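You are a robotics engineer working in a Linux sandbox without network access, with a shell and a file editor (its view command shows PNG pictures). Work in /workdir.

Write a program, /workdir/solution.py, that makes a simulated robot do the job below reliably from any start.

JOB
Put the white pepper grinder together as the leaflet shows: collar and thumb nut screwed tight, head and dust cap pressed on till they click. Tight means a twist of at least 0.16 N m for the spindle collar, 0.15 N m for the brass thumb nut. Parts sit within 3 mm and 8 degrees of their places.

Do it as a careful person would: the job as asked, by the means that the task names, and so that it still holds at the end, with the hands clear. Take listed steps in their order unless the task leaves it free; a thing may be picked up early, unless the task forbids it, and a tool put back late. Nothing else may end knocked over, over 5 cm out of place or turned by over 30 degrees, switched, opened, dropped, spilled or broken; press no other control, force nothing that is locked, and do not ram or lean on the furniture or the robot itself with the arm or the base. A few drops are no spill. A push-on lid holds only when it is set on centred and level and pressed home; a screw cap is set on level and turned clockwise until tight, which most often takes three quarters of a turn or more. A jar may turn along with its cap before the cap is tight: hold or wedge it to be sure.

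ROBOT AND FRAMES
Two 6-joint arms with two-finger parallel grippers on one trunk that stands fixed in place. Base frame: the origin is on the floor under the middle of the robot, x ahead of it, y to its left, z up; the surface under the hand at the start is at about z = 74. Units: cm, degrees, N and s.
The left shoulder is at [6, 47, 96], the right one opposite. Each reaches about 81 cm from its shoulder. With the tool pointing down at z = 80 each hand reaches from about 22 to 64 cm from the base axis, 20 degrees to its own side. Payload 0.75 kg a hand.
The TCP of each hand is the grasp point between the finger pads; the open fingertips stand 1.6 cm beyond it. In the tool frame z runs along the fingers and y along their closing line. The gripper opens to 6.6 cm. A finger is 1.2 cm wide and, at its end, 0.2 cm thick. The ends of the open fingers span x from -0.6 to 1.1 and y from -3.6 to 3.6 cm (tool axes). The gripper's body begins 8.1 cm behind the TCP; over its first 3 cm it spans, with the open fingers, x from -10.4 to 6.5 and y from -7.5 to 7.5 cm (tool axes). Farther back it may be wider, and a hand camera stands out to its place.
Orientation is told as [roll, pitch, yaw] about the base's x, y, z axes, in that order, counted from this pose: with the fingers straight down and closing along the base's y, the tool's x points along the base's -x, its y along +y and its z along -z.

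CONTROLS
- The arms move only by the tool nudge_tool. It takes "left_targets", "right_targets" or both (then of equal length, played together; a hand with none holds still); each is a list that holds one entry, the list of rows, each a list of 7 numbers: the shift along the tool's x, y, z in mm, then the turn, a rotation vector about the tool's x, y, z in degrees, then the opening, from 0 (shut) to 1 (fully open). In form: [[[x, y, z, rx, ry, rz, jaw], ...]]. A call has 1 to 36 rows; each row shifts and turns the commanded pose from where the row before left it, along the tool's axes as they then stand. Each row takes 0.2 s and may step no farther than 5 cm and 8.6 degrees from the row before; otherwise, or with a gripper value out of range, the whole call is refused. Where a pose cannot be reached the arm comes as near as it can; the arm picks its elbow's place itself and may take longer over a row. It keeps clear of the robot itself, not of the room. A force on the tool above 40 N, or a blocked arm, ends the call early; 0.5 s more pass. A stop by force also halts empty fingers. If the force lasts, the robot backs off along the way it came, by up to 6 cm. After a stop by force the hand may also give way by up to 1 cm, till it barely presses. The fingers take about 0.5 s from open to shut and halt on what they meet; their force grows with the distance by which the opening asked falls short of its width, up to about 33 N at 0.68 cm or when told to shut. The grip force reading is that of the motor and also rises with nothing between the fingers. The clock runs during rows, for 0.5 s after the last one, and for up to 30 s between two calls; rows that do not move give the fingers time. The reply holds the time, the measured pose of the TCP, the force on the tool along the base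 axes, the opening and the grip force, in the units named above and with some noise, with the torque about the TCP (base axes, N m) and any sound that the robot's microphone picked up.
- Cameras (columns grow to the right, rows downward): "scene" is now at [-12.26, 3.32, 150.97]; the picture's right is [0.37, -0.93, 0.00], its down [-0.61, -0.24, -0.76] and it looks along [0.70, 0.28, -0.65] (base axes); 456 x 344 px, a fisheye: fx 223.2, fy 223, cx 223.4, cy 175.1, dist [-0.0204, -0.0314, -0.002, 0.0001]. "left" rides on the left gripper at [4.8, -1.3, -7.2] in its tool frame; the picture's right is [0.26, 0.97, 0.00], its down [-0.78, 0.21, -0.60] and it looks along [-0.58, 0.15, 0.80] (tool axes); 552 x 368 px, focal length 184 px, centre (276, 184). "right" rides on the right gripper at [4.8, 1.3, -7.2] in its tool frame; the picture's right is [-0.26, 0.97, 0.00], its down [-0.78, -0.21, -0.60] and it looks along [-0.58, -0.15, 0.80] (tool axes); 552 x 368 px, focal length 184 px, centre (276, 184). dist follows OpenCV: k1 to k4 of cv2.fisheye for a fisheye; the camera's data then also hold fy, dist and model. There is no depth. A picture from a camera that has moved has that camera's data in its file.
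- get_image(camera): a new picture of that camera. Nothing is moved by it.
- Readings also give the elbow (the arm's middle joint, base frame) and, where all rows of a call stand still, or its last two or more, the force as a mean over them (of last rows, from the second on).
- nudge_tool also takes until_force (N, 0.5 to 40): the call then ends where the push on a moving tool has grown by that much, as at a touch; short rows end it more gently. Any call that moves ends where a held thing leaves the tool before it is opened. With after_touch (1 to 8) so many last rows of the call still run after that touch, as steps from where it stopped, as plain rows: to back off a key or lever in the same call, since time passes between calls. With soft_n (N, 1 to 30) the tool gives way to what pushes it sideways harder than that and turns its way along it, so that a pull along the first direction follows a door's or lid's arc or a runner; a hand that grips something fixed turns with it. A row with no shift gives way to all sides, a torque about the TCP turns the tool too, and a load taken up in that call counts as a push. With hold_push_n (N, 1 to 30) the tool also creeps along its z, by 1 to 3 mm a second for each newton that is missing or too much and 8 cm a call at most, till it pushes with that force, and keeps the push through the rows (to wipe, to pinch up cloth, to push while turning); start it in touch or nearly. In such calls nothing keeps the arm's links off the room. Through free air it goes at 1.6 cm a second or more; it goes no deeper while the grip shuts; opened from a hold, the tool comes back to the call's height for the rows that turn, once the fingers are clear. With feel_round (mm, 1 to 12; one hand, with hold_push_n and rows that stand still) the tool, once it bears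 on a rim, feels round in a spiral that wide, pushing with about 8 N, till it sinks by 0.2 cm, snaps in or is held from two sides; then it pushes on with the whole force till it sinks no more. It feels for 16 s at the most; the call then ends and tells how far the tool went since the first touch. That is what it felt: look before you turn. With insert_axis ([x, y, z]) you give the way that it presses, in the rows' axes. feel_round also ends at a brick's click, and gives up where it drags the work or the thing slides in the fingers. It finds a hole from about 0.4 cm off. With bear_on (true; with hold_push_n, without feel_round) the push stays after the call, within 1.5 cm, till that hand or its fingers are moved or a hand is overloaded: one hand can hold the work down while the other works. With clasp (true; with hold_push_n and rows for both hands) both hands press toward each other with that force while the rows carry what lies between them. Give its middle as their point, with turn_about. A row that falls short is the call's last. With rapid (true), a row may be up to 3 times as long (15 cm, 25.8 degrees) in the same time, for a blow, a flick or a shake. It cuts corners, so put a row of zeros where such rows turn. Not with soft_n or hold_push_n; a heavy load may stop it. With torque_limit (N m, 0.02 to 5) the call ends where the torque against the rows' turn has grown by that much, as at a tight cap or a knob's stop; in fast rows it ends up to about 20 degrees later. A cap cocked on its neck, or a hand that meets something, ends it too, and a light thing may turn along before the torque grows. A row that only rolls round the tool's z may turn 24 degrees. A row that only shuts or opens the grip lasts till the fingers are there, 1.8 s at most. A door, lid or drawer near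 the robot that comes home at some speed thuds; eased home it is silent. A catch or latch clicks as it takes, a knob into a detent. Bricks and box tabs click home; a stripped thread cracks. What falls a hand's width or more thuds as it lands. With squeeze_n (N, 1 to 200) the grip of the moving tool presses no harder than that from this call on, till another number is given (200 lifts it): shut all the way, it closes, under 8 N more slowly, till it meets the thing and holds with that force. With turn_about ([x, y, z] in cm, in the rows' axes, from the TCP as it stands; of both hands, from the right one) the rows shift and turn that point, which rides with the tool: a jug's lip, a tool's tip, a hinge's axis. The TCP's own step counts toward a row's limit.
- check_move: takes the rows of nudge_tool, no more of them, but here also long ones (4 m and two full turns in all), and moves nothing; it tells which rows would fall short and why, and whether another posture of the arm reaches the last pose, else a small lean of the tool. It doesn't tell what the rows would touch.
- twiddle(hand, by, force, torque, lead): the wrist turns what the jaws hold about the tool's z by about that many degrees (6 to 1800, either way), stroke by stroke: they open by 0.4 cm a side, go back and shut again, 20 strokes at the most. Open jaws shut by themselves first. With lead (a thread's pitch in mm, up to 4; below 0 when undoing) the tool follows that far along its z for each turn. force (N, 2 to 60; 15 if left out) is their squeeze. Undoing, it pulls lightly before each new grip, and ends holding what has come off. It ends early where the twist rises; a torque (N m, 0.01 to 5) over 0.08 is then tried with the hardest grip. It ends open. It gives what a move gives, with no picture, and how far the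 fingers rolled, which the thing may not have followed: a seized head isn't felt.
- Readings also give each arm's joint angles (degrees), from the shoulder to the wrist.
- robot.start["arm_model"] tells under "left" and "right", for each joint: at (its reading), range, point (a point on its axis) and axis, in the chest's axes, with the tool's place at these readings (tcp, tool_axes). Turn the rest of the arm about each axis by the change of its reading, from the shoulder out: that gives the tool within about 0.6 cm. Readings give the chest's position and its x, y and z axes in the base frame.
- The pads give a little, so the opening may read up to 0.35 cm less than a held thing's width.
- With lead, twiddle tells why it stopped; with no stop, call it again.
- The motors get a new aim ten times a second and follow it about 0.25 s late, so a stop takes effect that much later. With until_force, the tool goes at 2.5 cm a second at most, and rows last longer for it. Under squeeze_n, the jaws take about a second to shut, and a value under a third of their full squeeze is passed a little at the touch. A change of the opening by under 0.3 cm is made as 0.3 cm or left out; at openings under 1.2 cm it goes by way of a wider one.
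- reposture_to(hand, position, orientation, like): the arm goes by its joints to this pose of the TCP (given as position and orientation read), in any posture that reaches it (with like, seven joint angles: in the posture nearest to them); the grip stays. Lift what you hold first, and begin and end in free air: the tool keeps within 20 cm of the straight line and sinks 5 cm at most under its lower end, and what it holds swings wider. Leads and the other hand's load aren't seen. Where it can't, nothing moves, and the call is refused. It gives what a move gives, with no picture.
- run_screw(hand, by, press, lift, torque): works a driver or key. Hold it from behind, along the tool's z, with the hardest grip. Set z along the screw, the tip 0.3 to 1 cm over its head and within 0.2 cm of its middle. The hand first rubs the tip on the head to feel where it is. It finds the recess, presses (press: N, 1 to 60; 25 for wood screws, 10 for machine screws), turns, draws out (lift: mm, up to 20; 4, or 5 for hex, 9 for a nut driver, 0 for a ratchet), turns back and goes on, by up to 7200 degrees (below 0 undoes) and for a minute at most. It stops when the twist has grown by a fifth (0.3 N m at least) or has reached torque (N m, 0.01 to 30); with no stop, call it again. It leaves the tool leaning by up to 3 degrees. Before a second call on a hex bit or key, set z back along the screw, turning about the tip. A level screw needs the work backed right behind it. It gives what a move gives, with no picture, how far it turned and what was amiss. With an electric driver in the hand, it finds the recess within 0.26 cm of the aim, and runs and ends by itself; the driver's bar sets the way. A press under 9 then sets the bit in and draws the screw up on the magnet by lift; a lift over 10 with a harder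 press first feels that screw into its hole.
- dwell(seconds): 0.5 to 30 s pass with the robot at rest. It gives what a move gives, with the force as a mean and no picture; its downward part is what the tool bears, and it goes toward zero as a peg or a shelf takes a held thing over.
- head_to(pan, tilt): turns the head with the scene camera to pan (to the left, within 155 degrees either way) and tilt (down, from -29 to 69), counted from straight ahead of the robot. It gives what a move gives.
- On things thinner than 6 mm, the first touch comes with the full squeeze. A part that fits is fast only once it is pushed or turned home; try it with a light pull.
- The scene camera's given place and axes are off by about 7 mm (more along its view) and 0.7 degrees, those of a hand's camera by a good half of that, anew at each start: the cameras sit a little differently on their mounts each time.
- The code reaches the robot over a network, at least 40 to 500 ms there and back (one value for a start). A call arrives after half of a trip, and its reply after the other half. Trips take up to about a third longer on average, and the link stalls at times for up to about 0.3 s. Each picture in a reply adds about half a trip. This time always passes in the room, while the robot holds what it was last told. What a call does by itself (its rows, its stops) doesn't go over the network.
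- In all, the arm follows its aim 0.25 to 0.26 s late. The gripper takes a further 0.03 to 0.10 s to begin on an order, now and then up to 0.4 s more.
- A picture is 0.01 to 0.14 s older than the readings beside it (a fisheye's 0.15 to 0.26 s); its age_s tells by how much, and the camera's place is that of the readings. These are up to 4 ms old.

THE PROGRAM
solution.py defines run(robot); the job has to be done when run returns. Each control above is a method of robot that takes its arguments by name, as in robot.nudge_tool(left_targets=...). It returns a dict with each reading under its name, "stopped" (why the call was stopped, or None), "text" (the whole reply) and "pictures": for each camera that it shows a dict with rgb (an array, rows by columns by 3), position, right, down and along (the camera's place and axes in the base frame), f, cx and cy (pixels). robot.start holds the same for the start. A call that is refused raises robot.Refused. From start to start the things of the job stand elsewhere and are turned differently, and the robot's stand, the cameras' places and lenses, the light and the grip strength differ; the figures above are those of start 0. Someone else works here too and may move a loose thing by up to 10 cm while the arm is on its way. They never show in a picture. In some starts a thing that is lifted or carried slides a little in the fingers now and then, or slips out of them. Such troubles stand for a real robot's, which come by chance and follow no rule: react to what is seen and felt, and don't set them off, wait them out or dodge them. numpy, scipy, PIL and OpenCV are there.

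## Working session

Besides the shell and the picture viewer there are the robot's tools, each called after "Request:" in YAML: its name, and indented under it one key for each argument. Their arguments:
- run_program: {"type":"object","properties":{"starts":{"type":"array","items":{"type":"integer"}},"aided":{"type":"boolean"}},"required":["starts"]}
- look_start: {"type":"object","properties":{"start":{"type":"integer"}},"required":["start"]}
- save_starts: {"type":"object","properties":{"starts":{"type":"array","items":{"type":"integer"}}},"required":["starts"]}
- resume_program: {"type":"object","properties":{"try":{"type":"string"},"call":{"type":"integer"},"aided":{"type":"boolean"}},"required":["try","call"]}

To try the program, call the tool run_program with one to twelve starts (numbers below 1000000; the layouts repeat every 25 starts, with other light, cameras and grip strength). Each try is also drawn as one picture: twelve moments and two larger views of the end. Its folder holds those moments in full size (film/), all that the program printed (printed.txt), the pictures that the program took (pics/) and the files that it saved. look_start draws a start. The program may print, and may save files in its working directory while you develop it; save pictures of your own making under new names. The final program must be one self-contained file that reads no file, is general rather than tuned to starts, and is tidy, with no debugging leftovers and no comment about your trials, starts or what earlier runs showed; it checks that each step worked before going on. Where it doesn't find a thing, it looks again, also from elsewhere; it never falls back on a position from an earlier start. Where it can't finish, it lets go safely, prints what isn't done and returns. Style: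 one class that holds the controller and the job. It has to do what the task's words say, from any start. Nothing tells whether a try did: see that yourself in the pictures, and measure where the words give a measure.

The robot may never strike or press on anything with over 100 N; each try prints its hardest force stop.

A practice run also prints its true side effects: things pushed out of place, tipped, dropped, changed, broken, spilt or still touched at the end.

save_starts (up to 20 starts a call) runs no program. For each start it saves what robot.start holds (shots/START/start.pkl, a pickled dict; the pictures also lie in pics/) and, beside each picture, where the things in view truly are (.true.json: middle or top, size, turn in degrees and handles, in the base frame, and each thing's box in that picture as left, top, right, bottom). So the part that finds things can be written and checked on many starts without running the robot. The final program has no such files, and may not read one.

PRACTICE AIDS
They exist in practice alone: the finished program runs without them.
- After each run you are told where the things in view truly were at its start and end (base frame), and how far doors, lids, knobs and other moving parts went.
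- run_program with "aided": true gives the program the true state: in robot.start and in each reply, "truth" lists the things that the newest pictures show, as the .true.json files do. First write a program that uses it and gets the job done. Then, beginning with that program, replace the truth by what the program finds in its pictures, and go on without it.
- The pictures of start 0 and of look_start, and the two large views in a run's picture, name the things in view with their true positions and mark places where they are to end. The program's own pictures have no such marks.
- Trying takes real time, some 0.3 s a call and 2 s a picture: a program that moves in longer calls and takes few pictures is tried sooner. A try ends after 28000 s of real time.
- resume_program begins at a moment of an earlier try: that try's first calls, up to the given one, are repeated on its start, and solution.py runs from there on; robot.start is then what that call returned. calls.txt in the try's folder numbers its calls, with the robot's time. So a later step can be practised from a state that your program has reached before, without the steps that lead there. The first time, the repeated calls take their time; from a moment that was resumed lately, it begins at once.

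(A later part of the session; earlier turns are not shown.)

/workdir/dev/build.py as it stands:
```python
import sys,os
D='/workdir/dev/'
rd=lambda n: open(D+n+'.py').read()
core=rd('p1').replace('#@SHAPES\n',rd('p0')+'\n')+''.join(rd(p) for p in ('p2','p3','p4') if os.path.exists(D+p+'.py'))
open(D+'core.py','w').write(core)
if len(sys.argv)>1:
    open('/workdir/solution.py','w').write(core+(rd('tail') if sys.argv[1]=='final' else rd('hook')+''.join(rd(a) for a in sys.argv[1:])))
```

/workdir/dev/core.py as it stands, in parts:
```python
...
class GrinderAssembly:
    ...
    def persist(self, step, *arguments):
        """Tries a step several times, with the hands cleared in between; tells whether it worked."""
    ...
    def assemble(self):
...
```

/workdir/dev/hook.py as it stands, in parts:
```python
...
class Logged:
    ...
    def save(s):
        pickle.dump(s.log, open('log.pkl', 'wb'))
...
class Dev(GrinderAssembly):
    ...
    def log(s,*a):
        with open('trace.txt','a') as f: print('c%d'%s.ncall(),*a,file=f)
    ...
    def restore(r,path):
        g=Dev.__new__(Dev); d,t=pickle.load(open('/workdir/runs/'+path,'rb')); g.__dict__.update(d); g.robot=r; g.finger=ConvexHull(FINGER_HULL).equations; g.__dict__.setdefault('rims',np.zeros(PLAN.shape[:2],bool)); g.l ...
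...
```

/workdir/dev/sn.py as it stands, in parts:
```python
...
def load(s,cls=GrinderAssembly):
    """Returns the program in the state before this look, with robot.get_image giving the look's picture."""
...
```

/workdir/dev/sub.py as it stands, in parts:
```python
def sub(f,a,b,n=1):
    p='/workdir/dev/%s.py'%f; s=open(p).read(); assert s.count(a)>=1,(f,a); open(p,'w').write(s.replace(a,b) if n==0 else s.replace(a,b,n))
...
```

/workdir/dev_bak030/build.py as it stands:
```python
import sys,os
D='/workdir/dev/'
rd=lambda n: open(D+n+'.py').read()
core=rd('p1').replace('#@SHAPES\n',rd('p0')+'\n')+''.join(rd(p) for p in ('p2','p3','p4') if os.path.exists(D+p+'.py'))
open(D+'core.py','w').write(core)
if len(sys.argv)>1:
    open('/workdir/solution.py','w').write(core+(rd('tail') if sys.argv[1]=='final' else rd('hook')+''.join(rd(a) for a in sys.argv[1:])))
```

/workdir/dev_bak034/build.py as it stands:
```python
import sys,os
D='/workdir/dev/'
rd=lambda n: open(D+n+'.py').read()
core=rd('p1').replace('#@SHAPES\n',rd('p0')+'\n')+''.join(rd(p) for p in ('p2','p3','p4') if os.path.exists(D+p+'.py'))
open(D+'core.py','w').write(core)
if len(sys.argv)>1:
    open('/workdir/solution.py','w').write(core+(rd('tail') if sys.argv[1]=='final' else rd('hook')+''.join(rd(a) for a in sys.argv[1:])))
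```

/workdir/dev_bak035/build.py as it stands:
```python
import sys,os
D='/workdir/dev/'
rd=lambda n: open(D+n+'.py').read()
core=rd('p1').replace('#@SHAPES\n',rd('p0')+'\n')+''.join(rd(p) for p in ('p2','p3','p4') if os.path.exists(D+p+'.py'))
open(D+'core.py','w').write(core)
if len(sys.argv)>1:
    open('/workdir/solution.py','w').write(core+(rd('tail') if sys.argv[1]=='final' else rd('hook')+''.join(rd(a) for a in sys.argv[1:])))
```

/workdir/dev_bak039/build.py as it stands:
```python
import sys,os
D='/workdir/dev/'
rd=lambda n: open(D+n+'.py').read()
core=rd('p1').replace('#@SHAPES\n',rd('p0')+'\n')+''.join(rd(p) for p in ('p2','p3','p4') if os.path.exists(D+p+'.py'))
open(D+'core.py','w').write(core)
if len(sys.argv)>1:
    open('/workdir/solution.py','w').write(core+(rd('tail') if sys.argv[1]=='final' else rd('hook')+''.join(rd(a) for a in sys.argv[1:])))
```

```bash
cd /workdir; grep -E "DONE|sits|aligned (ring|cone)|lower (ring|cone)" runs/042_start302/trace.txt | head -24 | cut -c1-200; echo; for r in runs/0{33,34,39,40,41,42}_start*; do grep -E "sits head" $r/trace.txt 2>/dev/null | head -1 | sed -E "s/.*10.8\) //; s/array//g; s/'jar'.*//" | tr '\n' ' '; grep -E "lower head to 10" $r/trace.txt 2>/dev/null| sed -E 's/.*lower head//' | tr '\n' ' '; grep -oE "head:[a-zA-Z]+[0-9]+" $r/printed.txt | tr '\n' ' '; echo; done | grep -v '^$' | cut -c1-220 | tail -60
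```

```text
c47 === DONE jar (array([0., 0., 0.]), 0, 'jar', array([33.1,  0.2, 74. ]), 0)
c87 sits collar True (8.28, 9.1) [-0.    0.03  9.13] tilt 1 (array([0. , 0. , 9.1]), 0, 'jar', array([33.1,  0.2, 74. ]), 0)
c167 sits collar True (8.28, 8.28) [0.01 0.07 8.34] tilt 0 (array([0. , 0. , 8.3]), 0, 'jar', array([33.3,  1. , 74. ]), 0)
c168 === DONE collar (array([0. , 0. , 8.3]), 0, 'jar', array([33.3,  1. , 74. ]), 0)
c228 sits spring True (11.35, 11.35) [ 0.05  0.   11.54] tilt 3 (array([ 0. ,  0. , 11.4]), 0, 'jar', array([33.3,  1. , 74. ]), 0)
c229 === DONE spring (array([ 0. ,  0. , 11.4]), 0, 'jar', array([33.3,  1. , 74. ]), 0)
c278 aligned cone [-0.04 -0.26 15.75] (array([-0.1, -0.3, 15.6]), 1, 'jar', array([33.3,  1. , 74. ]), 0)
c279 lower cone to 14.13 [-0.04  0.06 14.06] [0.5, -2.7, 5.2]
c280 lower cone to 12.28 [ 0.17 -0.07 12.6 ] [0.9, -1.4, 9.9]
c285 sits cone True (12.45, 12.45) [ 0.01  0.06 12.7 ] tilt 1 (array([ 0. ,  0. , 12.4]), 0, 'jar', array([33.3,  1. , 74. ]), 0)
c286 === DONE cone (array([ 0. ,  0. , 12.4]), 0, 'jar', array([33.3,  1. , 74. ]), 0)
c332 aligned ring [-0.25 -0.01 15.34] (array([-0.2,  0. , 15.1]), 1, 'jar', array([33.3,  1. , 74. ]), 0)
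c333 lower ring to 14.14 [-0.01  0.08 14.14] [-1.0, 0.4, 4.5]
c334 lower ring to 10.99 [ 0.12 -0.04 11.33] [2.6, -3.0, 10.1]
c339 sits ring True (11.15, 11.15) [ 0.07 -0.01 11.29] tilt 1 (array([ 0.1,  0. , 11.1]), 0, 'jar', array([33.3,  1. , 74. ]), 0)
c340 === DONE ring (array([ 0.1,  0. , 11.1]), 0, 'jar', array([33.3,  1. , 74. ]), 0)
c389 sits head True (10.28, 10.8) [ 0.02  0.02 11.04] tilt 3 (array([-0.1, -0.1, 10.8]), 4, 'jar', array([33.3,  0.9, 74. ]), 0)
c438 sits head False (10.28, 10.8) [ 0.01  0.04 11.05] tilt 6 (array([-0.1, -0.2, 10.6]), 6, 'jar', array([33.4,  0.9, 74. ]), 0)
c470 sits head False (10.28, 10.8) [ 0.01  0.04 11.11] tilt 6 (array([-0.1, -0.2, 10.6]), 7, 'jar', array([33.4,  1. , 74. ]), 0)
c502 sits head False (10.28, 10.8) [ 0.01  0.04 11.13] tilt 7 (array([-0.1, -0.2, 10.6]), 7, 'jar', array([33.4,  1. , 74. ]), 0)
c534 sits head False (10.28, 10.8) [ 0.01  0.03 11.16] tilt 7 (array([-0.1, -0.2, 10.7]), 7, 'jar', array([33.5,  1. , 74. ]), 0)

[ 0.03  0.03 10.99] tilt 1 (([ 0. , -0.1, 10.9]), 2,   to 10.65 [ 0.03  0.02 11.04] [0.9, -0.4, 6.6] head:snap21 
[ 0.05  0.05 11.01] tilt 0 (([ 0. , -0.1, 10.9]), 1,   to 10.65 [ 0.03  0.15 11.01] [-3.9, -9.5, 4.7] head:snap19 
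[-0.    0.   10.97] tilt 0 (([-0.1, -0.1, 10.9]), 1,   to 10.65 [-0.06 -0.01 11.01] [-0.6, 0.4, 9.5] head:snap19 
[ 0.01  0.05 10.98] tilt 1 (([ 0. , -0.1, 10.8]), 3,   to 10.65 [ 0.07  0.02 10.94] [-0.5, 1.2, 8.7] head:snap23 
[ 0.05  0.04 10.93] tilt 1 (([ 0. , -0.1, 10.8]), 2,   to 10.65 [ 0.09  0.04 10.97] [-6.9, -11.2, 4.9] head:snap25 
[-0.01  0.07 11.06] tilt 1 (([ 0. , -0.1, 10.9]), 2,   to 10.65 [ 0.08  0.1  11.06] [-0.1, 2.4, 7.9] head:snap20 
[ 0.    0.05 11.02] tilt 0 (([ 0. ,  0. , 10.9]), 1,   to 10.64 [ 0.06  0.08 11.05] [0.8, -0.2, 6.8] head:snap14 
[-0.02  0.1  11.03] tilt 1 (([ 0.,  0., 11.]), 1,   to 10.65 [ 0.05  0.22 10.99] [2.3, 3.2, 8.8] head:snap18 
[-0.01  0.01 10.96] tilt 0 (([ 0. ,  0. , 10.9]), 1,   to 10.65 [ 0.14  0.1  11.05] [-0.5, 0.9, 7.1] head:snap21 
[-0.02  0.05 11.05] tilt 0 (([ 0.,  0., 11.]), 1,   to 10.66 [ 0.05  0.14 11.02] [4.0, 3.5, 5.3] head:snap20 
[-0.02 -0.02 10.93] tilt 2 (([ 0. ,  0.1, 10.9]), 1,   to 10.65 [ 0.03  0.1  11.  ] [-1.8, -0.8, 6.8] head:snap24 
[ 0.01  0.09 10.93] tilt 1 (([ 0. ,  0. , 10.8]), 2,   to 10.64 [ 0.06  0.   10.96] [-0.2, -3.6, 5.7] head:snap21 
[-0.01  0.05 10.94] tilt 0 (([ 0. , -0.1, 10.9]), 1,   to 10.65 [ 0.01  0.12 10.92] [1.2, 3.1, 7.8] head:snap15 
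[ 0.02  0.04 10.95] tilt 0 (([ 0. ,  0. , 10.9]), 1,   to 10.65 [-0.01  0.05 10.87] [-2.5, -3.9, 7.2] head:snap20 
[ 0.02  0.02 10.94] tilt 0 (([ 0. ,  0. , 10.9]), 1,   to 10.65 [-0.01  0.05 11.02] [-1.2, -2.2, 7.2] head:snap24 
[ 0.    0.03 10.94] tilt 1 (([-0.1,  0. , 10.9]), 2,   to 10.65 [-0.12  0.21 10.96] [-1.3, -3.0, 6.4] head:snap28 
[-0.03  0.02 10.97] tilt 1 (([ 0. ,  0. , 10.9]), 1,   to 10.65 [ 0.14  0.07 11.04] [0.9, 3.1, 6.9] head:snap20 
[ 0.02  0.03 11.06] tilt 0 (([ 0. , -0.1, 10.9]), 2,   to 10.65 [ 0.05  0.06 11.03] [-1.5, -4.6, 6.8] head:snap16 
[ 0.03  0.02 11.02] tilt 0 (([-0.1,  0. , 10.9]), 2,   to 10.65 [ 0.02  0.1  11.03] [1.3, 2.3, 7.4] head:snap23 
[ 0.01  0.08 11.03] tilt 0 (([ 0.,  0., 11.]), 1,   to 10.65 [ 0.05  0.11 11.03] [0.6, 1.9, 6.8] head:snap20 
[ 0.01  0.03 10.9 ] tilt 1 (([ 0. , -0.1, 10.9]), 1,   to 10.65 [ 0.04  0.01 10.93] [0.7, 4.7, 8.7] head:snap19 
[-0.02  0.01 11.04] tilt 1 (([ 0. ,  0. , 10.9]), 2,   to 10.65 [-0.01  0.09 11.01] [-1.0, -0.4, 7.7] head:snap20 
[ 0.03  0.04 11.  ] tilt 0 (([ 0. ,  0. , 10.9]), 2,   to 10.65 [ 0.08  0.13 11.03] [1.0, 0.6, 6.3] head:snap22 
[-0.    0.01 11.01] tilt 1 (([ 0. , -0.1, 10.9]), 2,   to 10.65 [ 0.    0.08 10.99] [0.2, -1.2, 7.6] head:snap18 
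[-0.   -0.01 11.02] tilt 1 (([ 0. ,  0. , 10.9]), 2,   to 10.66 [ 0.05  0.09 10.98] [0.8, 0.6, 7.5] head:snap16 
[ 0.02  0.02 11.04] tilt 3 (([-0.1, -0.1, 10.8]), 4,   to 10.64 [ 0.04 -0.01 11.02] [-2.6, -2.7, 8.3] head:NOSNAP31 
[-0.01 -0.   10.95] tilt 0 (([ 0. , -0.1, 10.9]), 1,   to 10.65 [-0.01 -0.03 11.  ] [-0.9, -0.4, 6.2] head:snap11 
[ 0.03  0.05 10.94] tilt 0 (([ 0. ,  0. , 10.9]), 2,   to 10.65 [ 0.03  0.02 11.05] [0.2, -1.4, 6.8] head:snap23 
```

```bash
cd /workdir; cat dev/vm.py; python dev/vm.py 042_start302 3 0.45 118 119 120 121 123 124
```

```text
import cv2,sys,numpy as np
# vm.py run cols scale idx...
run,cols,sc=sys.argv[1],int(sys.argv[2]),float(sys.argv[3]); ims=[]
for i in sys.argv[4:]:
    im=cv2.imread('/workdir/runs/%s/v%03d.jpg'%(run,int(i)))[170:,150:1000]; ims.append(cv2.resize(im,None,fx=sc,fy=sc,interpolation=cv2.INTER_AREA) if sc!=1 else im)
while len(ims)%cols: ims.append(ims[0]*0)
cv2.imwrite('/tmp/m.png',np.vstack([np.hstack(ims[i:i+cols]) for i in range(0,len(ims),cols)]))
```

```bash
cd /workdir; python dev/vm.py 042_start302 2 0.8 120 121 123 125; python - <<'E'
import pickle
L=pickle.load(open('/workdir/runs/042_start302/log.pkl','rb'))
for i in (383,384,385,388,389,391,398,400,401,402,403,404,405):
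    o=L[i][2]
    for t in o.get('truth') or []:
        if t['name'] in('grinder head','ring burr','cone burr','white pepper jar'): print(i,t['name'],t['centre'],t['foot_top_z'],t['tilt'],t['yaw'])
print([t for t in L[388][2]['truth'] if t['name']=='grinder head'])
E
```

```text
383 white pepper jar [33.3, 1.0, 78.8] [74.0, 83.7] 0 61.0
383 cone burr [33.3, 1.0, 87.2] [86.4, 88.0] 0 11.0
383 ring burr [33.4, 1.0, 86.2] [85.1, 87.3] 0 21.0
383 grinder head [33.3, 0.9, 87.0] [85.1, 88.9] 1 103.0
384 white pepper jar [33.3, 1.0, 78.9] [74.0, 83.7] 1 61.0
384 cone burr [33.3, 1.0, 87.3] [86.5, 88.1] 1 11.0
384 ring burr [33.3, 1.0, 86.3] [85.1, 87.4] 1 22.0
384 grinder head [33.3, 0.9, 86.7] [84.7, 88.7] 4 103.0
385 white pepper jar [33.3, 1.0, 78.9] [74.0, 83.8] 1 61.0
385 cone burr [33.3, 1.0, 87.3] [86.5, 88.1] 1 11.0
385 ring burr [33.3, 1.0, 86.3] [85.1, 87.4] 1 21.0
385 grinder head [33.3, 1.0, 86.7] [84.7, 88.7] 4 103.0
388 white pepper jar [33.3, 0.9, 78.8] [74.0, 83.7] 0 61.0
388 cone burr [33.3, 1.0, 87.2] [86.4, 88.0] 0 10.0
388 ring burr [33.3, 1.0, 86.2] [85.1, 87.3] 0 22.0
388 grinder head [33.2, 0.8, 86.8] [84.8, 88.8] 4 103.0
389 white pepper jar [33.3, 0.9, 78.8] [74.0, 83.7] 0 61.0
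389 cone burr [33.3, 1.0, 87.2] [86.4, 88.0] 0 10.0
389 ring burr [33.3, 1.0, 86.2] [85.1, 87.3] 0 22.0
389 grinder head [33.2, 0.8, 86.8] [84.8, 88.8] 4 103.0
391 white pepper jar [33.3, 0.9, 78.8] [74.0, 83.7] 0 61.0
391 cone burr [33.3, 1.0, 87.2] [86.4, 88.0] 0 10.0
391 ring burr [33.3, 1.0, 86.2] [85.1, 87.3] 0 22.0
391 grinder head [33.2, 0.8, 86.8] [84.8, 88.8] 4 103.0
398 white pepper jar [33.3, 0.9, 78.8] [74.0, 83.7] 0 61.0
398 cone burr [33.3, 0.9, 87.3] [86.3, 88.2] 6 10.0
398 ring burr [33.3, 1.0, 86.2] [85.1, 87.3] 0 22.0
398 grinder head [33.2, 0.8, 86.6] [84.5, 88.7] 5 103.0
400 white pepper jar [33.3, 0.9, 78.9] [74.0, 83.7] 0 61.0
400 cone burr [33.2, 0.8, 87.2] [86.3, 88.2] 8 10.0
400 ring burr [33.2, 0.9, 86.3] [85.1, 87.4] 0 22.0
400 grinder head [33.2, 0.7, 86.5] [84.4, 88.7] 5 103.0
401 white pepper jar [33.3, 0.9, 78.8] [74.0, 83.7] 0 61.0
401 cone burr [33.2, 0.9, 87.2] [86.2, 88.2] 8 10.0
401 ring burr [33.2, 0.9, 86.2] [85.1, 87.3] 0 22.0
401 grinder head [33.2, 0.8, 86.5] [84.4, 88.6] 5 103.0
402 white pepper jar [33.3, 0.9, 78.8] [74.0, 83.7] 0 61.0
402 cone burr [33.3, 0.9, 87.3] [86.3, 88.2] 7 10.0
402 ring burr [33.3, 0.9, 86.2] [85.1, 87.3] 0 22.0
402 grinder head [33.2, 0.8, 86.6] [84.5, 88.7] 5 103.0
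403 white pepper jar [33.3, 0.9, 78.8] [74.0, 83.7] 0 61.0
403 cone burr [33.3, 0.9, 87.2] [86.4, 88.0] 0 10.0
403 ring burr [33.3, 0.9, 86.2] [85.1, 87.3] 0 22.0
403 grinder head [33.2, 0.8, 86.7] [84.6, 88.8] 5 103.0
404 white pepper jar [33.3, 0.9, 78.8] [74.0, 83.7] 0 61.0
404 cone burr [33.3, 0.9, 87.2] [86.4, 88.0] 0 10.0
404 ring burr [33.3, 0.9, 86.2] [85.1, 87.3] 0 22.0
404 grinder head [33.2, 0.8, 86.7] [84.6, 88.9] 6 103.0
405 white pepper jar [33.3, 0.9, 78.8] [74.0, 83.7] 0 61.0
405 cone burr [33.3, 0.9, 87.2] [86.4, 88.0] 0 10.0
405 ring burr [33.3, 0.9, 86.2] [85.1, 87.3] 0 22.0
405 grinder head [33.2, 0.8, 86.7] [84.6, 88.9] 6 103.0
[{'name': 'grinder head', 'centre': [33.2, 0.8, 86.8], 'size': [5.0, 5.0, 3.6], 'yaw': 103.0, 'tilt': 4, 'foot_top_z': [84.8, 88.8]}]
```

View /tmp/m.png

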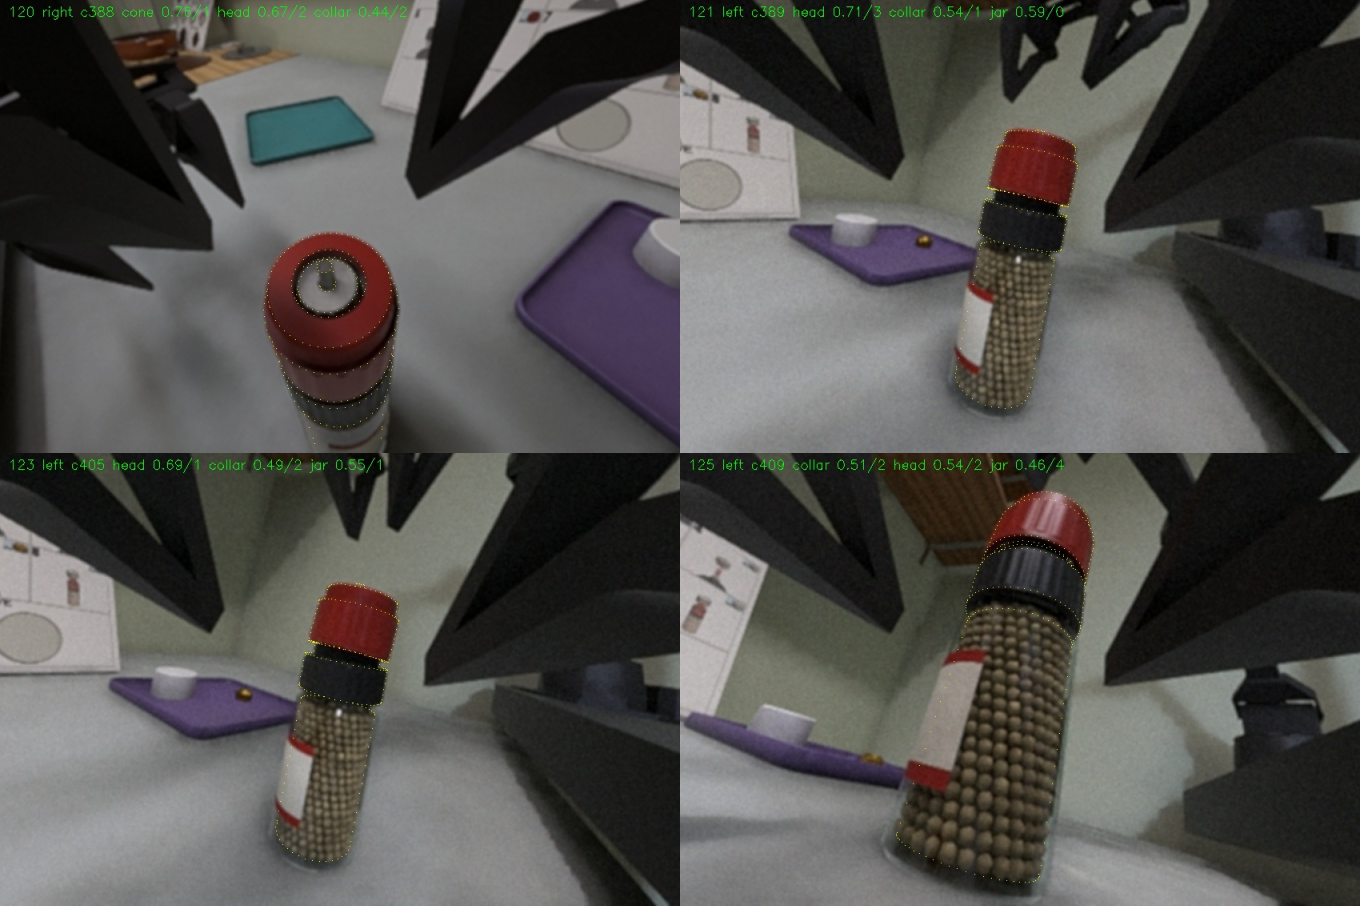

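```bash
cd /workdir; cat dev/sub.py; cat dev/x37.py; ls dev | tr '\n' ' '; cat > /tmp/e.py <<'E'
from sub import sub
sub('p3','''        if between.all(1).any():
            return -np.inf''','''        if between.all(1).any() and not self.parent[name]:
            return -np.inf''')
sub('p0','"head": (0.3, 3.5)}','"head": (0.3, 2.3)}')
E
PYTHONPATH=$PYTHONPATH:/workdir/dev python /tmp/e.py; grep -n "between.all" dev/p3.py; grep -n "^SLACK" dev/p0.py
```

```text
def sub(f,a,b,n=1):
    p='/workdir/dev/%s.py'%f; s=open(p).read(); assert s.count(a)>=1,(f,a); open(p,'w').write(s.replace(a,b) if n==0 else s.replace(a,b,n))
def cut(f,a,b,new):
    p='/workdir/dev/%s.py'%f; s=open(p).read(); i=s.index(a); j=s.index(b,i) if b else len(s); open(p,'w').write(s[:i]+new+s[j:])
import zlib
class X(Dev):
    """Puts the jar off its place while the program believes it is there."""
    def shove(s):
        obstacles=s.obstacles('jar')
        while 1:
            a=s.rng.uniform(0,6.283); p=WORK_SPOT+s.rng.choice([1.5,3,5,7,9.5,9.5])*np.array([np.cos(a),np.sin(a),0])
            if np.linalg.norm(obstacles[:,:2]-p[:2],axis=1).min()>3.3: break
        h=s.fetch('jar'); s.put_down(h,'jar',p); s.park(h)
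        s.assume('jar',frame(WORK_SPOT),[.05,.05,.02,.1,.1,0]); return p
def run(robot):
    r = Logged(robot); g = X(r)
    g.rng=np.random.default_rng(zlib.crc32(np.asarray(r.start['pictures']['left']['rgb']).tobytes()))
    try:
        g.survey(); g.persist(g.fit,'jar'); g.done.append('jar')
        for n in list(SHAPES)[1:]:
            shoved=None
            if n=='collar' or g.rng.random()<.5:
                early=g.rng.random()<.4
                if early:
                    h=g.fetch(n); g.transport(h,n,g.on_axis(17)+[8,11*SIDE[h],0]); g.bring(h,n,g.on_axis(17)+[8,11*SIDE[h],0])
                shoved=g.shove(); g.log('=== SHOVED',shoved,early)
            c0=g.ncall(); ok=g.persist(g.fit,n); print(n,shoved,shoved is not None and early,ok,c0,g.ncall()-c0)
            if not ok: break
            g.done.append(n)
    finally:
        r.log=[(n,k,{a:b for a,b in o.items() if a!='pictures'} if i>40 else o) for i,(n,k,o) in enumerate(r.log)]; r.save()
        print(*getattr(g,'notes',[]))
at.py ba.py base.py build.py core.py e1.py e2.py e3.py e4.py e5.py fing.pkl fing.py fing2.py full.py gal.py gt.py hook.py jl.py ld.py mont.py off.py old p0.py p1.py p2.py p3.py p4.py res.py slides.py sn.py snap.py sub.py t1.py t10.py t2.py t3.py t4.py t5.py t6.py t7.py t8.py t9.py tail.py tr.py util.py vm.py x1.py x10.py x11.py x12.py x13.py x14.py x16.py x2.py x3.py x31.py x35.py x36.py x37.py x38.py x4.py x5.py x6.py x7.py x8.py x9.py xl.py 259:        if between.all(1).any() and not self.parent[name]:
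73:SLACK = {"spring": (0.7, 18), "cone": (0.35, 8), "ring": (0.35, 6), "head": (0.3, 2.3)}
```

```bash
cd /workdir; cat > dev/x40.py <<'E'
def run(robot):
    r = Logged(robot); g = Dev.restore(r,'042_start302/ck_head427.pkl')
    try:
        for n in ('head','nut','cap'):
            ok=g.persist(g.fit,n); print(n,ok)
            if not ok: break
            g.done.append(n)
    finally:
        r.log=[(n,k,{a:b for a,b in o.items() if a!='pictures'} if i>40 else o) for i,(n,k,o) in enumerate(r.log)]; r.save()
        print(*getattr(g,'notes',[]))
E
cat > dev/x39.py <<'E'
class X(Dev):
    """Takes each part off once after it has been set on."""
    refused=()
    def sits(s,h,n,low,high):
        o=super().sits(h,n,low,high)
        if n not in s.refused:
            s.refused+=(n,); s.log('=== REFUSED',n); return False
        return o
def run(robot):
    r = Logged(robot); g = X(r)
    try: g.assemble()
    finally:
        r.log=[(n,k,{a:b for a,b in o.items() if a!='pictures'} if i>40 else o) for i,(n,k,o) in enumerate(r.log)]; r.save()
        print(*getattr(g,'notes',[]))
E
python dev/build.py x40; grep -nE "^ *42[678]\b" runs/042_start302/calls.txt | cut -c1-160
```

```text
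426:426 818.5 s reposture_to
427:427 819.6 s nudge_tool
428:428 822.7 s nudge_tool
```

Request:
resume_program:
  try: "042_start302"
  call: 427
  aided: true

```text
start 302: the program ran to its end; ended at 1442 s after 299 calls; force stops 1, the hardest at 40 N; side effects: none; picture: runs/043_start302/film.png
truly, at the start (base frame, cm): white pepper jar middle [53.7, 13.4, 78.8], turned 86.0 degrees; cone burr middle [63.2, 36.7, 75.2], turned 62.0 degrees; ring burr middle [59.3, 29.2, 75.5], turned 62.0 degrees; spindle collar middle [52.2, 32.9, 77.7], turned 62.0 degrees; grinder head middle [51.8, -10.0, 76.2], turned 81.0 degrees; brass thumb nut middle [54.4, -19.1, 75.1], turned 81.0 degrees; dust cap middle [60.2, -11.4, 75.9], turned 81.0 degrees; purple tray middle [55.1, -14.6, 74.7], turned -99.0 degrees; teal tray middle [57.6, 34.6, 74.7], turned -118.0 degrees
truly, at the end (base frame, cm): white pepper jar middle [33.3, 0.4, 78.8], turned 61.0 degrees; spindle collar middle [33.3, 0.4, 85.7], turned 33.0 degrees; grinder head middle [33.3, 0.4, 86.1], turned 103.0 degrees; dust cap middle [33.3, 0.4, 88.5], turned 108.0 degrees; purple tray middle [55.1, -14.6, 74.7], turned -99.0 degrees; teal tray middle [57.6, 34.6, 74.7], turned -118.0 degrees
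head True
nut True
cap True
collar:0.58 head:NOSNAP31 head:snap20 nut:0.29 cap:snap15
```

```bash
cd /workdir; grep -E "sits|take |TROUBLE|EVENT|push" runs/043_start302/trace.txt | cut -c1-190 | head -20; python dev/build.py x39
```

```text
c438 sits head False (10.28, 10.8) [ 0.02  0.04 11.06] tilt 6 (array([-0.1, -0.2, 10.6]), 6, 'jar', array([33.4,  0.9, 74. ]), 0)
c455 take left head True 4.97 28.9 [33.08  0.34 85.06] (array([33.4,  0.8, 84.6]), 6)
c482 sits head True (10.28, 10.8) [ 0.01  0.04 11.06] tilt 1 (array([ 0.,  0., 11.]), 1, 'jar', array([33.5,  0.9, 74. ]), 0)
c490 EVENT nudge_tool ['left_targets'] ['heard: snap'] [-1.9, 4.4, 19.8] [1.6, 0.5, -4.4]
c492 push head True [[-10.8, 19.9, -3.3], [3.8, -4.4, 4.9], [3.9, -5.7, 9.5], [6.8, -13.5, 17.0], [3.9, -7.8, 17.5], [-3.1, 6.4, 17.5], [-1.9, 4.4, 19.8], [2.2, -3.3, 0.7], [0.1, -0.4, -6.3]
c494 sits head True (10.28, 10.28) [ 0.02  0.05 10.38] tilt 0 (array([ 0. ,  0. , 10.3]), 0, 'jar', array([33.5,  0.9, 74. ]), 0)
c513 take right nut True 2.19 29.0 [ 53.92 -19.79  74.41] (array([ 54.4, -19.1,  74.4]), 0)
c546 sits nut True (13.98, 14.58) [-0.02  0.01 14.71] tilt 0 (array([ 0. ,  0. , 14.6]), 0, 'jar', array([33.4,  1. , 74. ]), 0)
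c652 EVENT nudge_tool ['right_targets'] ['stopped in row 27 (right hand): the torque grew by the amount asked; the commanded pose is now the measured one'] [-0.9, -0.3, 0.1] [-8.3, -13.1, -1
c669 sits nut True (13.98, 13.98) [ 0.04 -0.   14.15] tilt 1 (array([ 0.,  0., 14.]), 0, 'jar', array([33.3,  0.4, 74. ]), 0)
c682 take right cap True 5.06 29.0 [ 59.77 -12.03  74.41] (array([ 60.2, -11.3,  74.4]), 0)
c716 sits cap True (12.88, 13.1) [ 0.02  0.06 13.05] tilt 2 (array([ 0. ,  0. , 13.1]), 0, 'jar', array([33.3,  0.4, 74. ]), 0)
c721 EVENT nudge_tool ['right_targets'] ['heard: snap'] [0.1, -0.4, -1.1] [2.2, 4.6, 14.6]
c723 push cap True [[-10.8, -19.8, -4.1], [12.4, 20.3, 2.6], [-6.8, -11.6, -0.8], [2.2, 4.6, 14.6], [-0.9, 0.0, 0.6], [-0.5, -1.4, -5.5]]
c725 sits cap True (12.88, 12.88) [ 0.05  0.08 12.95] tilt 1 (array([ 0.,  0., 13.]), 0, 'jar', array([33.3,  0.4, 74. ]), 0)
```

Request:
run_program:
  starts: [305,306,307,308,309,310]
  aided: true

```text
start 305: the program ran to its end; ended at 1765 s after 891 calls; force stops 0; side effects: none; picture: runs/044_start305/film.png
truly, at the start (base frame, cm): white pepper jar middle [48.8, 2.8, 78.8], turned 168.0 degrees; ring burr middle [60.1, 20.4, 75.5], turned 89.0 degrees; spindle collar middle [52.1, 20.5, 77.7], turned 89.0 degrees; grinder head middle [52.2, -22.9, 76.2], turned 103.0 degrees; brass thumb nut middle [57.9, -30.3, 75.1], turned 103.0 degrees; dust cap middle [60.5, -21.1, 75.9], turned 103.0 degrees
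truly, at the end (base frame, cm): white pepper jar middle [33.2, -0.4, 78.8], turned 149.0 degrees; spindle collar middle [33.2, -0.4, 85.7], turned 65.0 degrees; grinder head middle [33.2, -0.4, 86.2], turned 134.0 degrees; dust cap middle [33.2, -0.4, 88.5], turned 138.0 degrees; teal tray middle [56.1, 24.4, 74.7], turned -91.0 degrees; purple tray middle [57.0, -26.0, 74.7], turned -77.0 degrees; leaflet middle [80.2, -2.4, 87.3], turned -90.0 degrees
The grinder is assembled.
collar:0.28 head:snap21 nut:0.28 cap:snap15

start 306: the program ran to its end; ended at 2006 s after 841 calls; force stops 0; side effects: none; picture: runs/044_start306/film.png
truly, at the start (base frame, cm): white pepper jar middle [49.6, 8.9, 78.8], turned -19.0 degrees; coil spring middle [52.2, 36.1, 74.9], turned 85.0 degrees; cone burr middle [60.2, 35.4, 75.2], turned 85.0 degrees; ring burr middle [59.4, 27.0, 75.5], turned 85.0 degrees; spindle collar middle [51.5, 27.6, 77.7], turned 85.0 degrees; grinder head middle [51.8, -13.6, 76.2], turned 95.0 degrees; brass thumb nut middle [56.5, -21.7, 75.1], turned 95.0 degrees; dust cap middle [60.2, -12.8, 75.9], turned 95.0 degrees; teal tray middle [55.8, 31.3, 74.7], turned -95.0 degrees; purple tray middle [56.1, -17.2, 74.7], turned -85.0 degrees
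truly, at the end (base frame, cm): white pepper jar middle [33.4, -0.4, 78.8], turned -32.0 degrees; spindle collar middle [33.4, -0.4, 85.7], turned 40.0 degrees; grinder head middle [33.4, -0.4, 86.1], turned 120.0 degrees; dust cap middle [33.4, -0.4, 88.6], turned 124.0 degrees; purple tray middle [56.1, -17.2, 74.7], turned -85.0 degrees; teal tray middle [55.8, 31.3, 74.7], turned -95.0 degrees; leaflet middle [80.8, -1.5, 87.3], turned -93.0 degrees
The grinder is assembled.
collar:0.62 head:snap19 nut:0.29 cap:snap18

start 307: the program ran to its end; ended at 1909 s after 905 calls; force stops 0; side effects: none; picture: runs/044_start307/film.png
truly, at the start (base frame, cm): white pepper jar middle [55.7, 3.5, 78.8], turned 169.0 degrees; cone burr middle [61.4, 27.6, 75.2], turned 76.0 degrees; ring burr middle [59.3, 19.4, 75.5], turned 76.0 degrees; spindle collar middle [51.5, 21.3, 77.7], turned 76.0 degrees; grinder head middle [50.3, -22.7, 76.2], turned 91.0 degrees; brass thumb nut middle [54.4, -31.2, 75.1], turned 91.0 degrees; dust cap middle [58.8, -22.6, 75.9], turned 91.0 degrees; purple tray middle [54.3, -26.7, 74.7], turned -89.0 degrees; teal tray middle [56.4, 24.2, 74.7], turned -104.0 degrees
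truly, at the end (base frame, cm): white pepper jar middle [33.7, 1.2, 78.8], turned 149.0 degrees; spindle collar middle [33.7, 1.2, 85.7], turned 30.0 degrees; grinder head middle [33.7, 1.2, 86.1], turned 123.0 degrees; dust cap middle [33.7, 1.2, 88.5], turned 126.0 degrees; purple tray middle [54.3, -26.7, 74.7], turned -89.0 degrees; teal tray middle [56.4, 24.2, 74.7], turned -104.0 degrees; leaflet middle [81.3, -6.0, 87.3], turned -88.0 degrees
The grinder is assembled.
collar:0.29 head:snap22 nut:0.29 cap:snap9

start 308: the program ran to its end; ended at 419 s after 199 calls; force stops 0; side effects: none; picture: runs/044_start308/film.png
truly, at the start (base frame, cm): white pepper jar middle [57.3, -2.9, 78.8], turned -79.0 degrees; coil spring middle [52.7, 35.3, 74.9], turned 76.0 degrees; cone burr middle [60.5, 33.4, 75.2], turned 76.0 degrees; ring burr middle [58.5, 25.1, 75.5], turned 76.0 degrees; spindle collar middle [50.7, 27.1, 77.7], turned 76.0 degrees; grinder head middle [50.6, -17.0, 76.2], turned 93.0 degrees; brass thumb nut middle [55.0, -25.2, 75.1], turned 93.0 degrees; dust cap middle [59.1, -16.5, 75.9], turned 93.0 degrees; purple tray middle [54.8, -20.7, 74.7], turned -87.0 degrees
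truly, at the end (base frame, cm): white pepper jar middle [35.3, -0.2, 78.8], turned -63.0 degrees; ring burr middle [58.5, 25.1, 75.5], turned 76.0 degrees; spindle collar middle [33.1, 19.1, 77.3], turned 55.0 degrees; grinder head middle [50.6, -17.0, 76.2], turned 93.0 degrees; brass thumb nut middle [55.0, -25.2, 75.1], turned 93.0 degrees; dust cap middle [59.1, -16.5, 75.9], turned 93.0 degrees; purple tray middle [54.8, -20.7, 74.7], turned -87.0 degrees; teal tray middle [55.5, 30.0, 74.7], turned -104.0 degrees
the jar is not where it was
  at c73
the jar is not where it was
  at c99
the jar is not where it was
  at c125
the jar is not where it was
  at c151
the jar is not where it was
  at c177
Not done: collar, spring, cone, ring, head, nut, cap

start 309: the program ran to its end; ended at 1812 s after 888 calls; force stops 0; side effects: none; picture: runs/044_start309/film.png
truly, at the start (base frame, cm): white pepper jar middle [57.1, -0.7, 78.8], turned -96.0 degrees; cone burr middle [62.0, 36.8, 75.2], turned 65.0 degrees; ring burr middle [58.3, 29.2, 75.5], turned 65.0 degrees; spindle collar middle [51.1, 32.6, 77.7], turned 65.0 degrees; grinder head middle [52.0, -12.8, 76.2], turned 92.0 degrees; brass thumb nut middle [56.4, -21.2, 75.1], turned 92.0 degrees; dust cap middle [60.5, -12.5, 75.9], turned 92.0 degrees; purple tray middle [56.2, -16.7, 74.7], turned -88.0 degrees; teal tray middle [56.4, 34.5, 74.7], turned -115.0 degrees
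truly, at the end (base frame, cm): white pepper jar middle [34.1, 0.9, 78.8], turned -79.0 degrees; spindle collar middle [34.1, 0.9, 85.7], turned 37.0 degrees; grinder head middle [34.1, 0.9, 86.1], turned 129.0 degrees; dust cap middle [34.1, 0.9, 88.5], turned 119.0 degrees; purple tray middle [56.2, -16.7, 74.7], turned -88.0 degrees; teal tray middle [56.4, 34.5, 74.7], turned -115.0 degrees; leaflet middle [81.9, 6.3, 87.3], turned -88.0 degrees
The grinder is assembled.
collar:0.32 head:snap18 nut:0.28 cap:snap17

start 310: the program ran to its end; ended at 2192 s after 884 calls; force stops 0; side effects: none; picture: runs/044_start310/film.png
truly, at the start (base frame, cm): white pepper jar middle [61.0, 8.2, 78.8], turned 67.0 degrees; coil spring middle [52.7, 36.4, 74.9], turned 82.0 degrees; cone burr middle [60.6, 35.3, 75.2], turned 82.0 degrees; ring burr middle [59.4, 26.9, 75.5], turned 82.0 degrees; spindle collar middle [51.5, 28.0, 77.7], turned 82.0 degrees; grinder head middle [52.3, -9.6, 76.2], turned 73.0 degrees; brass thumb nut middle [53.7, -18.9, 75.1], turned 73.0 degrees; dust cap middle [60.5, -12.1, 75.9], turned 73.0 degrees; purple tray middle [55.0, -14.6, 74.7], turned -107.0 degrees
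truly, at the end (base frame, cm): white pepper jar middle [32.8, -0.9, 78.8], turned 41.0 degrees; spindle collar middle [32.8, -0.9, 85.7], turned 39.0 degrees; grinder head middle [32.8, -0.9, 86.1], turned 113.0 degrees; dust cap middle [32.8, -0.9, 88.5], turned 103.0 degrees; purple tray middle [55.0, -14.6, 74.7], turned -107.0 degrees; teal tray middle [56.0, 31.4, 74.7], turned -98.0 degrees; leaflet middle [81.3, 7.9, 87.3], turned -88.0 degrees
the nut has slipped out of the hand
  at c631
The grinder is assembled.
collar:0.57 head:snap23 nut:0.33 cap:snap21
```

```bash
cd /workdir; awk -F'[c ]' '{n=$2+0} n>=18 && n<=100' runs/044_start308/trace.txt | cut -c1-200
```

```text
c18 look right v3 cap 0.90/2/0.93 jar 0.37/23/0.00
c18 grip ('right', 'jar') [39.16 45.    6.6 ]
c20 look right v4 cap 0.90/1/0.98 jar 0.47/1/0.00
c20 grip ('right', 'jar') [39.15 45.    6.6 ]
c22 look right v5 cap 0.85/1/0.95 jar 0.33/1/0.00
c24 look right v6 cap 0.87/1/0.91 jar 0.34/2/0.00
c26 look right v7 ring 0.39/6/0.61 collar 0.37/2/0.42 jar 0.33/6/0.00
c27 take right jar True 4.9 31.3 [59.73 -3.64 74.01] (array([61.8, -5.3, 74. ]), 0)
c32 look right v8 jar 0.39/2/0.00
c42 look right v9 jar 0.32/2/0.00
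c44 look right v10 head 0.65/3/0.55 jar 0.33/1/0.00
c47 === DONE jar (array([0., 0., 0.]), 0, 'jar', array([35.3, -0.2, 74. ]), 0)
c47 === FIT collar
c47 grip ('left', 'collar') [-69.42  20.     6.6 ]
c49 look right v11 head 0.65/2/0.72 jar 0.51/1/0.00
c52 look right v12 jar 0.36/2/0.00
c52 grip ('left', 'collar') [-69.44  20.     6.6 ]
c52 grip ('left', 'collar') [-69.44  20.     6.6 ]
c54 look left v13 collar 0.49/1/0.57 cone 0.84/1/0.82 ring 0.66/2/0.67
c54 grip ('left', 'collar') [-24.39  20.     6.6 ]
c56 look left v14 collar 0.55/3/0.52 ring 0.68/1/0.73 cone 0.77/0/0.67 spring 0.40/1/0.40
c56 grip ('left', 'collar') [-24.38  20.     6.6 ]
c58 look left v15 collar 0.51/1/0.53 ring 0.70/1/0.74 spring 0.49/0/0.49
c60 look left v16 collar 0.47/2/0.54 ring 0.65/1/0.63 spring 0.45/0/0.42
c62 look left v17 collar 0.42/2/0.49 ring 0.64/1/0.49 spring 0.49/0/0.41
c63 take left collar True 4.87 31.2 [51.83 26.24 74.41] (array([50.7, 27. , 74.4]), 0)
c66 look right v18 collar 0.47/5/0.24 jar 0.22/0/0.00
c68 look left v19 collar 0.45/2/0.57 ring 0.74/3/0.80 !jar 0.04/0/0.00
c69 look right v20 !collar 0.17/1/0.06 jar 0.31/1/0.00
c70 look left v21 collar 0.45/0/0.58 ring 0.75/3/0.80 !jar 0.18/16/0.00
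c71 look right v22 !collar 0.10/0/0.05 jar 0.34/0/0.00
c72 look left v23 collar 0.45/0/0.58 ring 0.75/6/0.79 jar 0.51/14/0.00
c73 look right v24 !collar 0.09/1/0.05 !jar 0.09/3/0.00
c73 TROUBLE in fit ('collar',)
c79 === FIT collar
c83 spot jar 0.27 [33.23  1.05 74.  ] (array([35.3, -0.2, 74. ]), 0)
c83 look right v25 head 0.65/1/0.73 !collar 0.35/4/0.09 jar 0.42/0/0.00
c86 look right v26 head 0.63/1/0.73 jar 0.60/0/0.00
c89 look right v27 jar 0.22/1/0.00
c92 look right v28 !collar 0.41/6/0.13 jar 0.21/3/0.00
c94 look left v29 collar 0.44/0/0.55 ring 0.75/0/0.78 !jar 0.04/1/0.00
c95 look right v30 !collar 0.17/5/0.09 jar 0.27/0/0.00
c96 look left v31 collar 0.43/0/0.55 ring 0.76/3/0.78 !jar 0.16/14/0.00
c97 look right v32 !collar 0.21/3/0.03 jar 0.21/0/0.00
c98 look left v33 collar 0.44/0/0.55 ring 0.76/5/0.79 jar 0.50/14/0.00
c99 look right v34 !collar 0.20/1/0.08 !jar 0.04/5/0.00
c99 TROUBLE in fit ('collar',)
```

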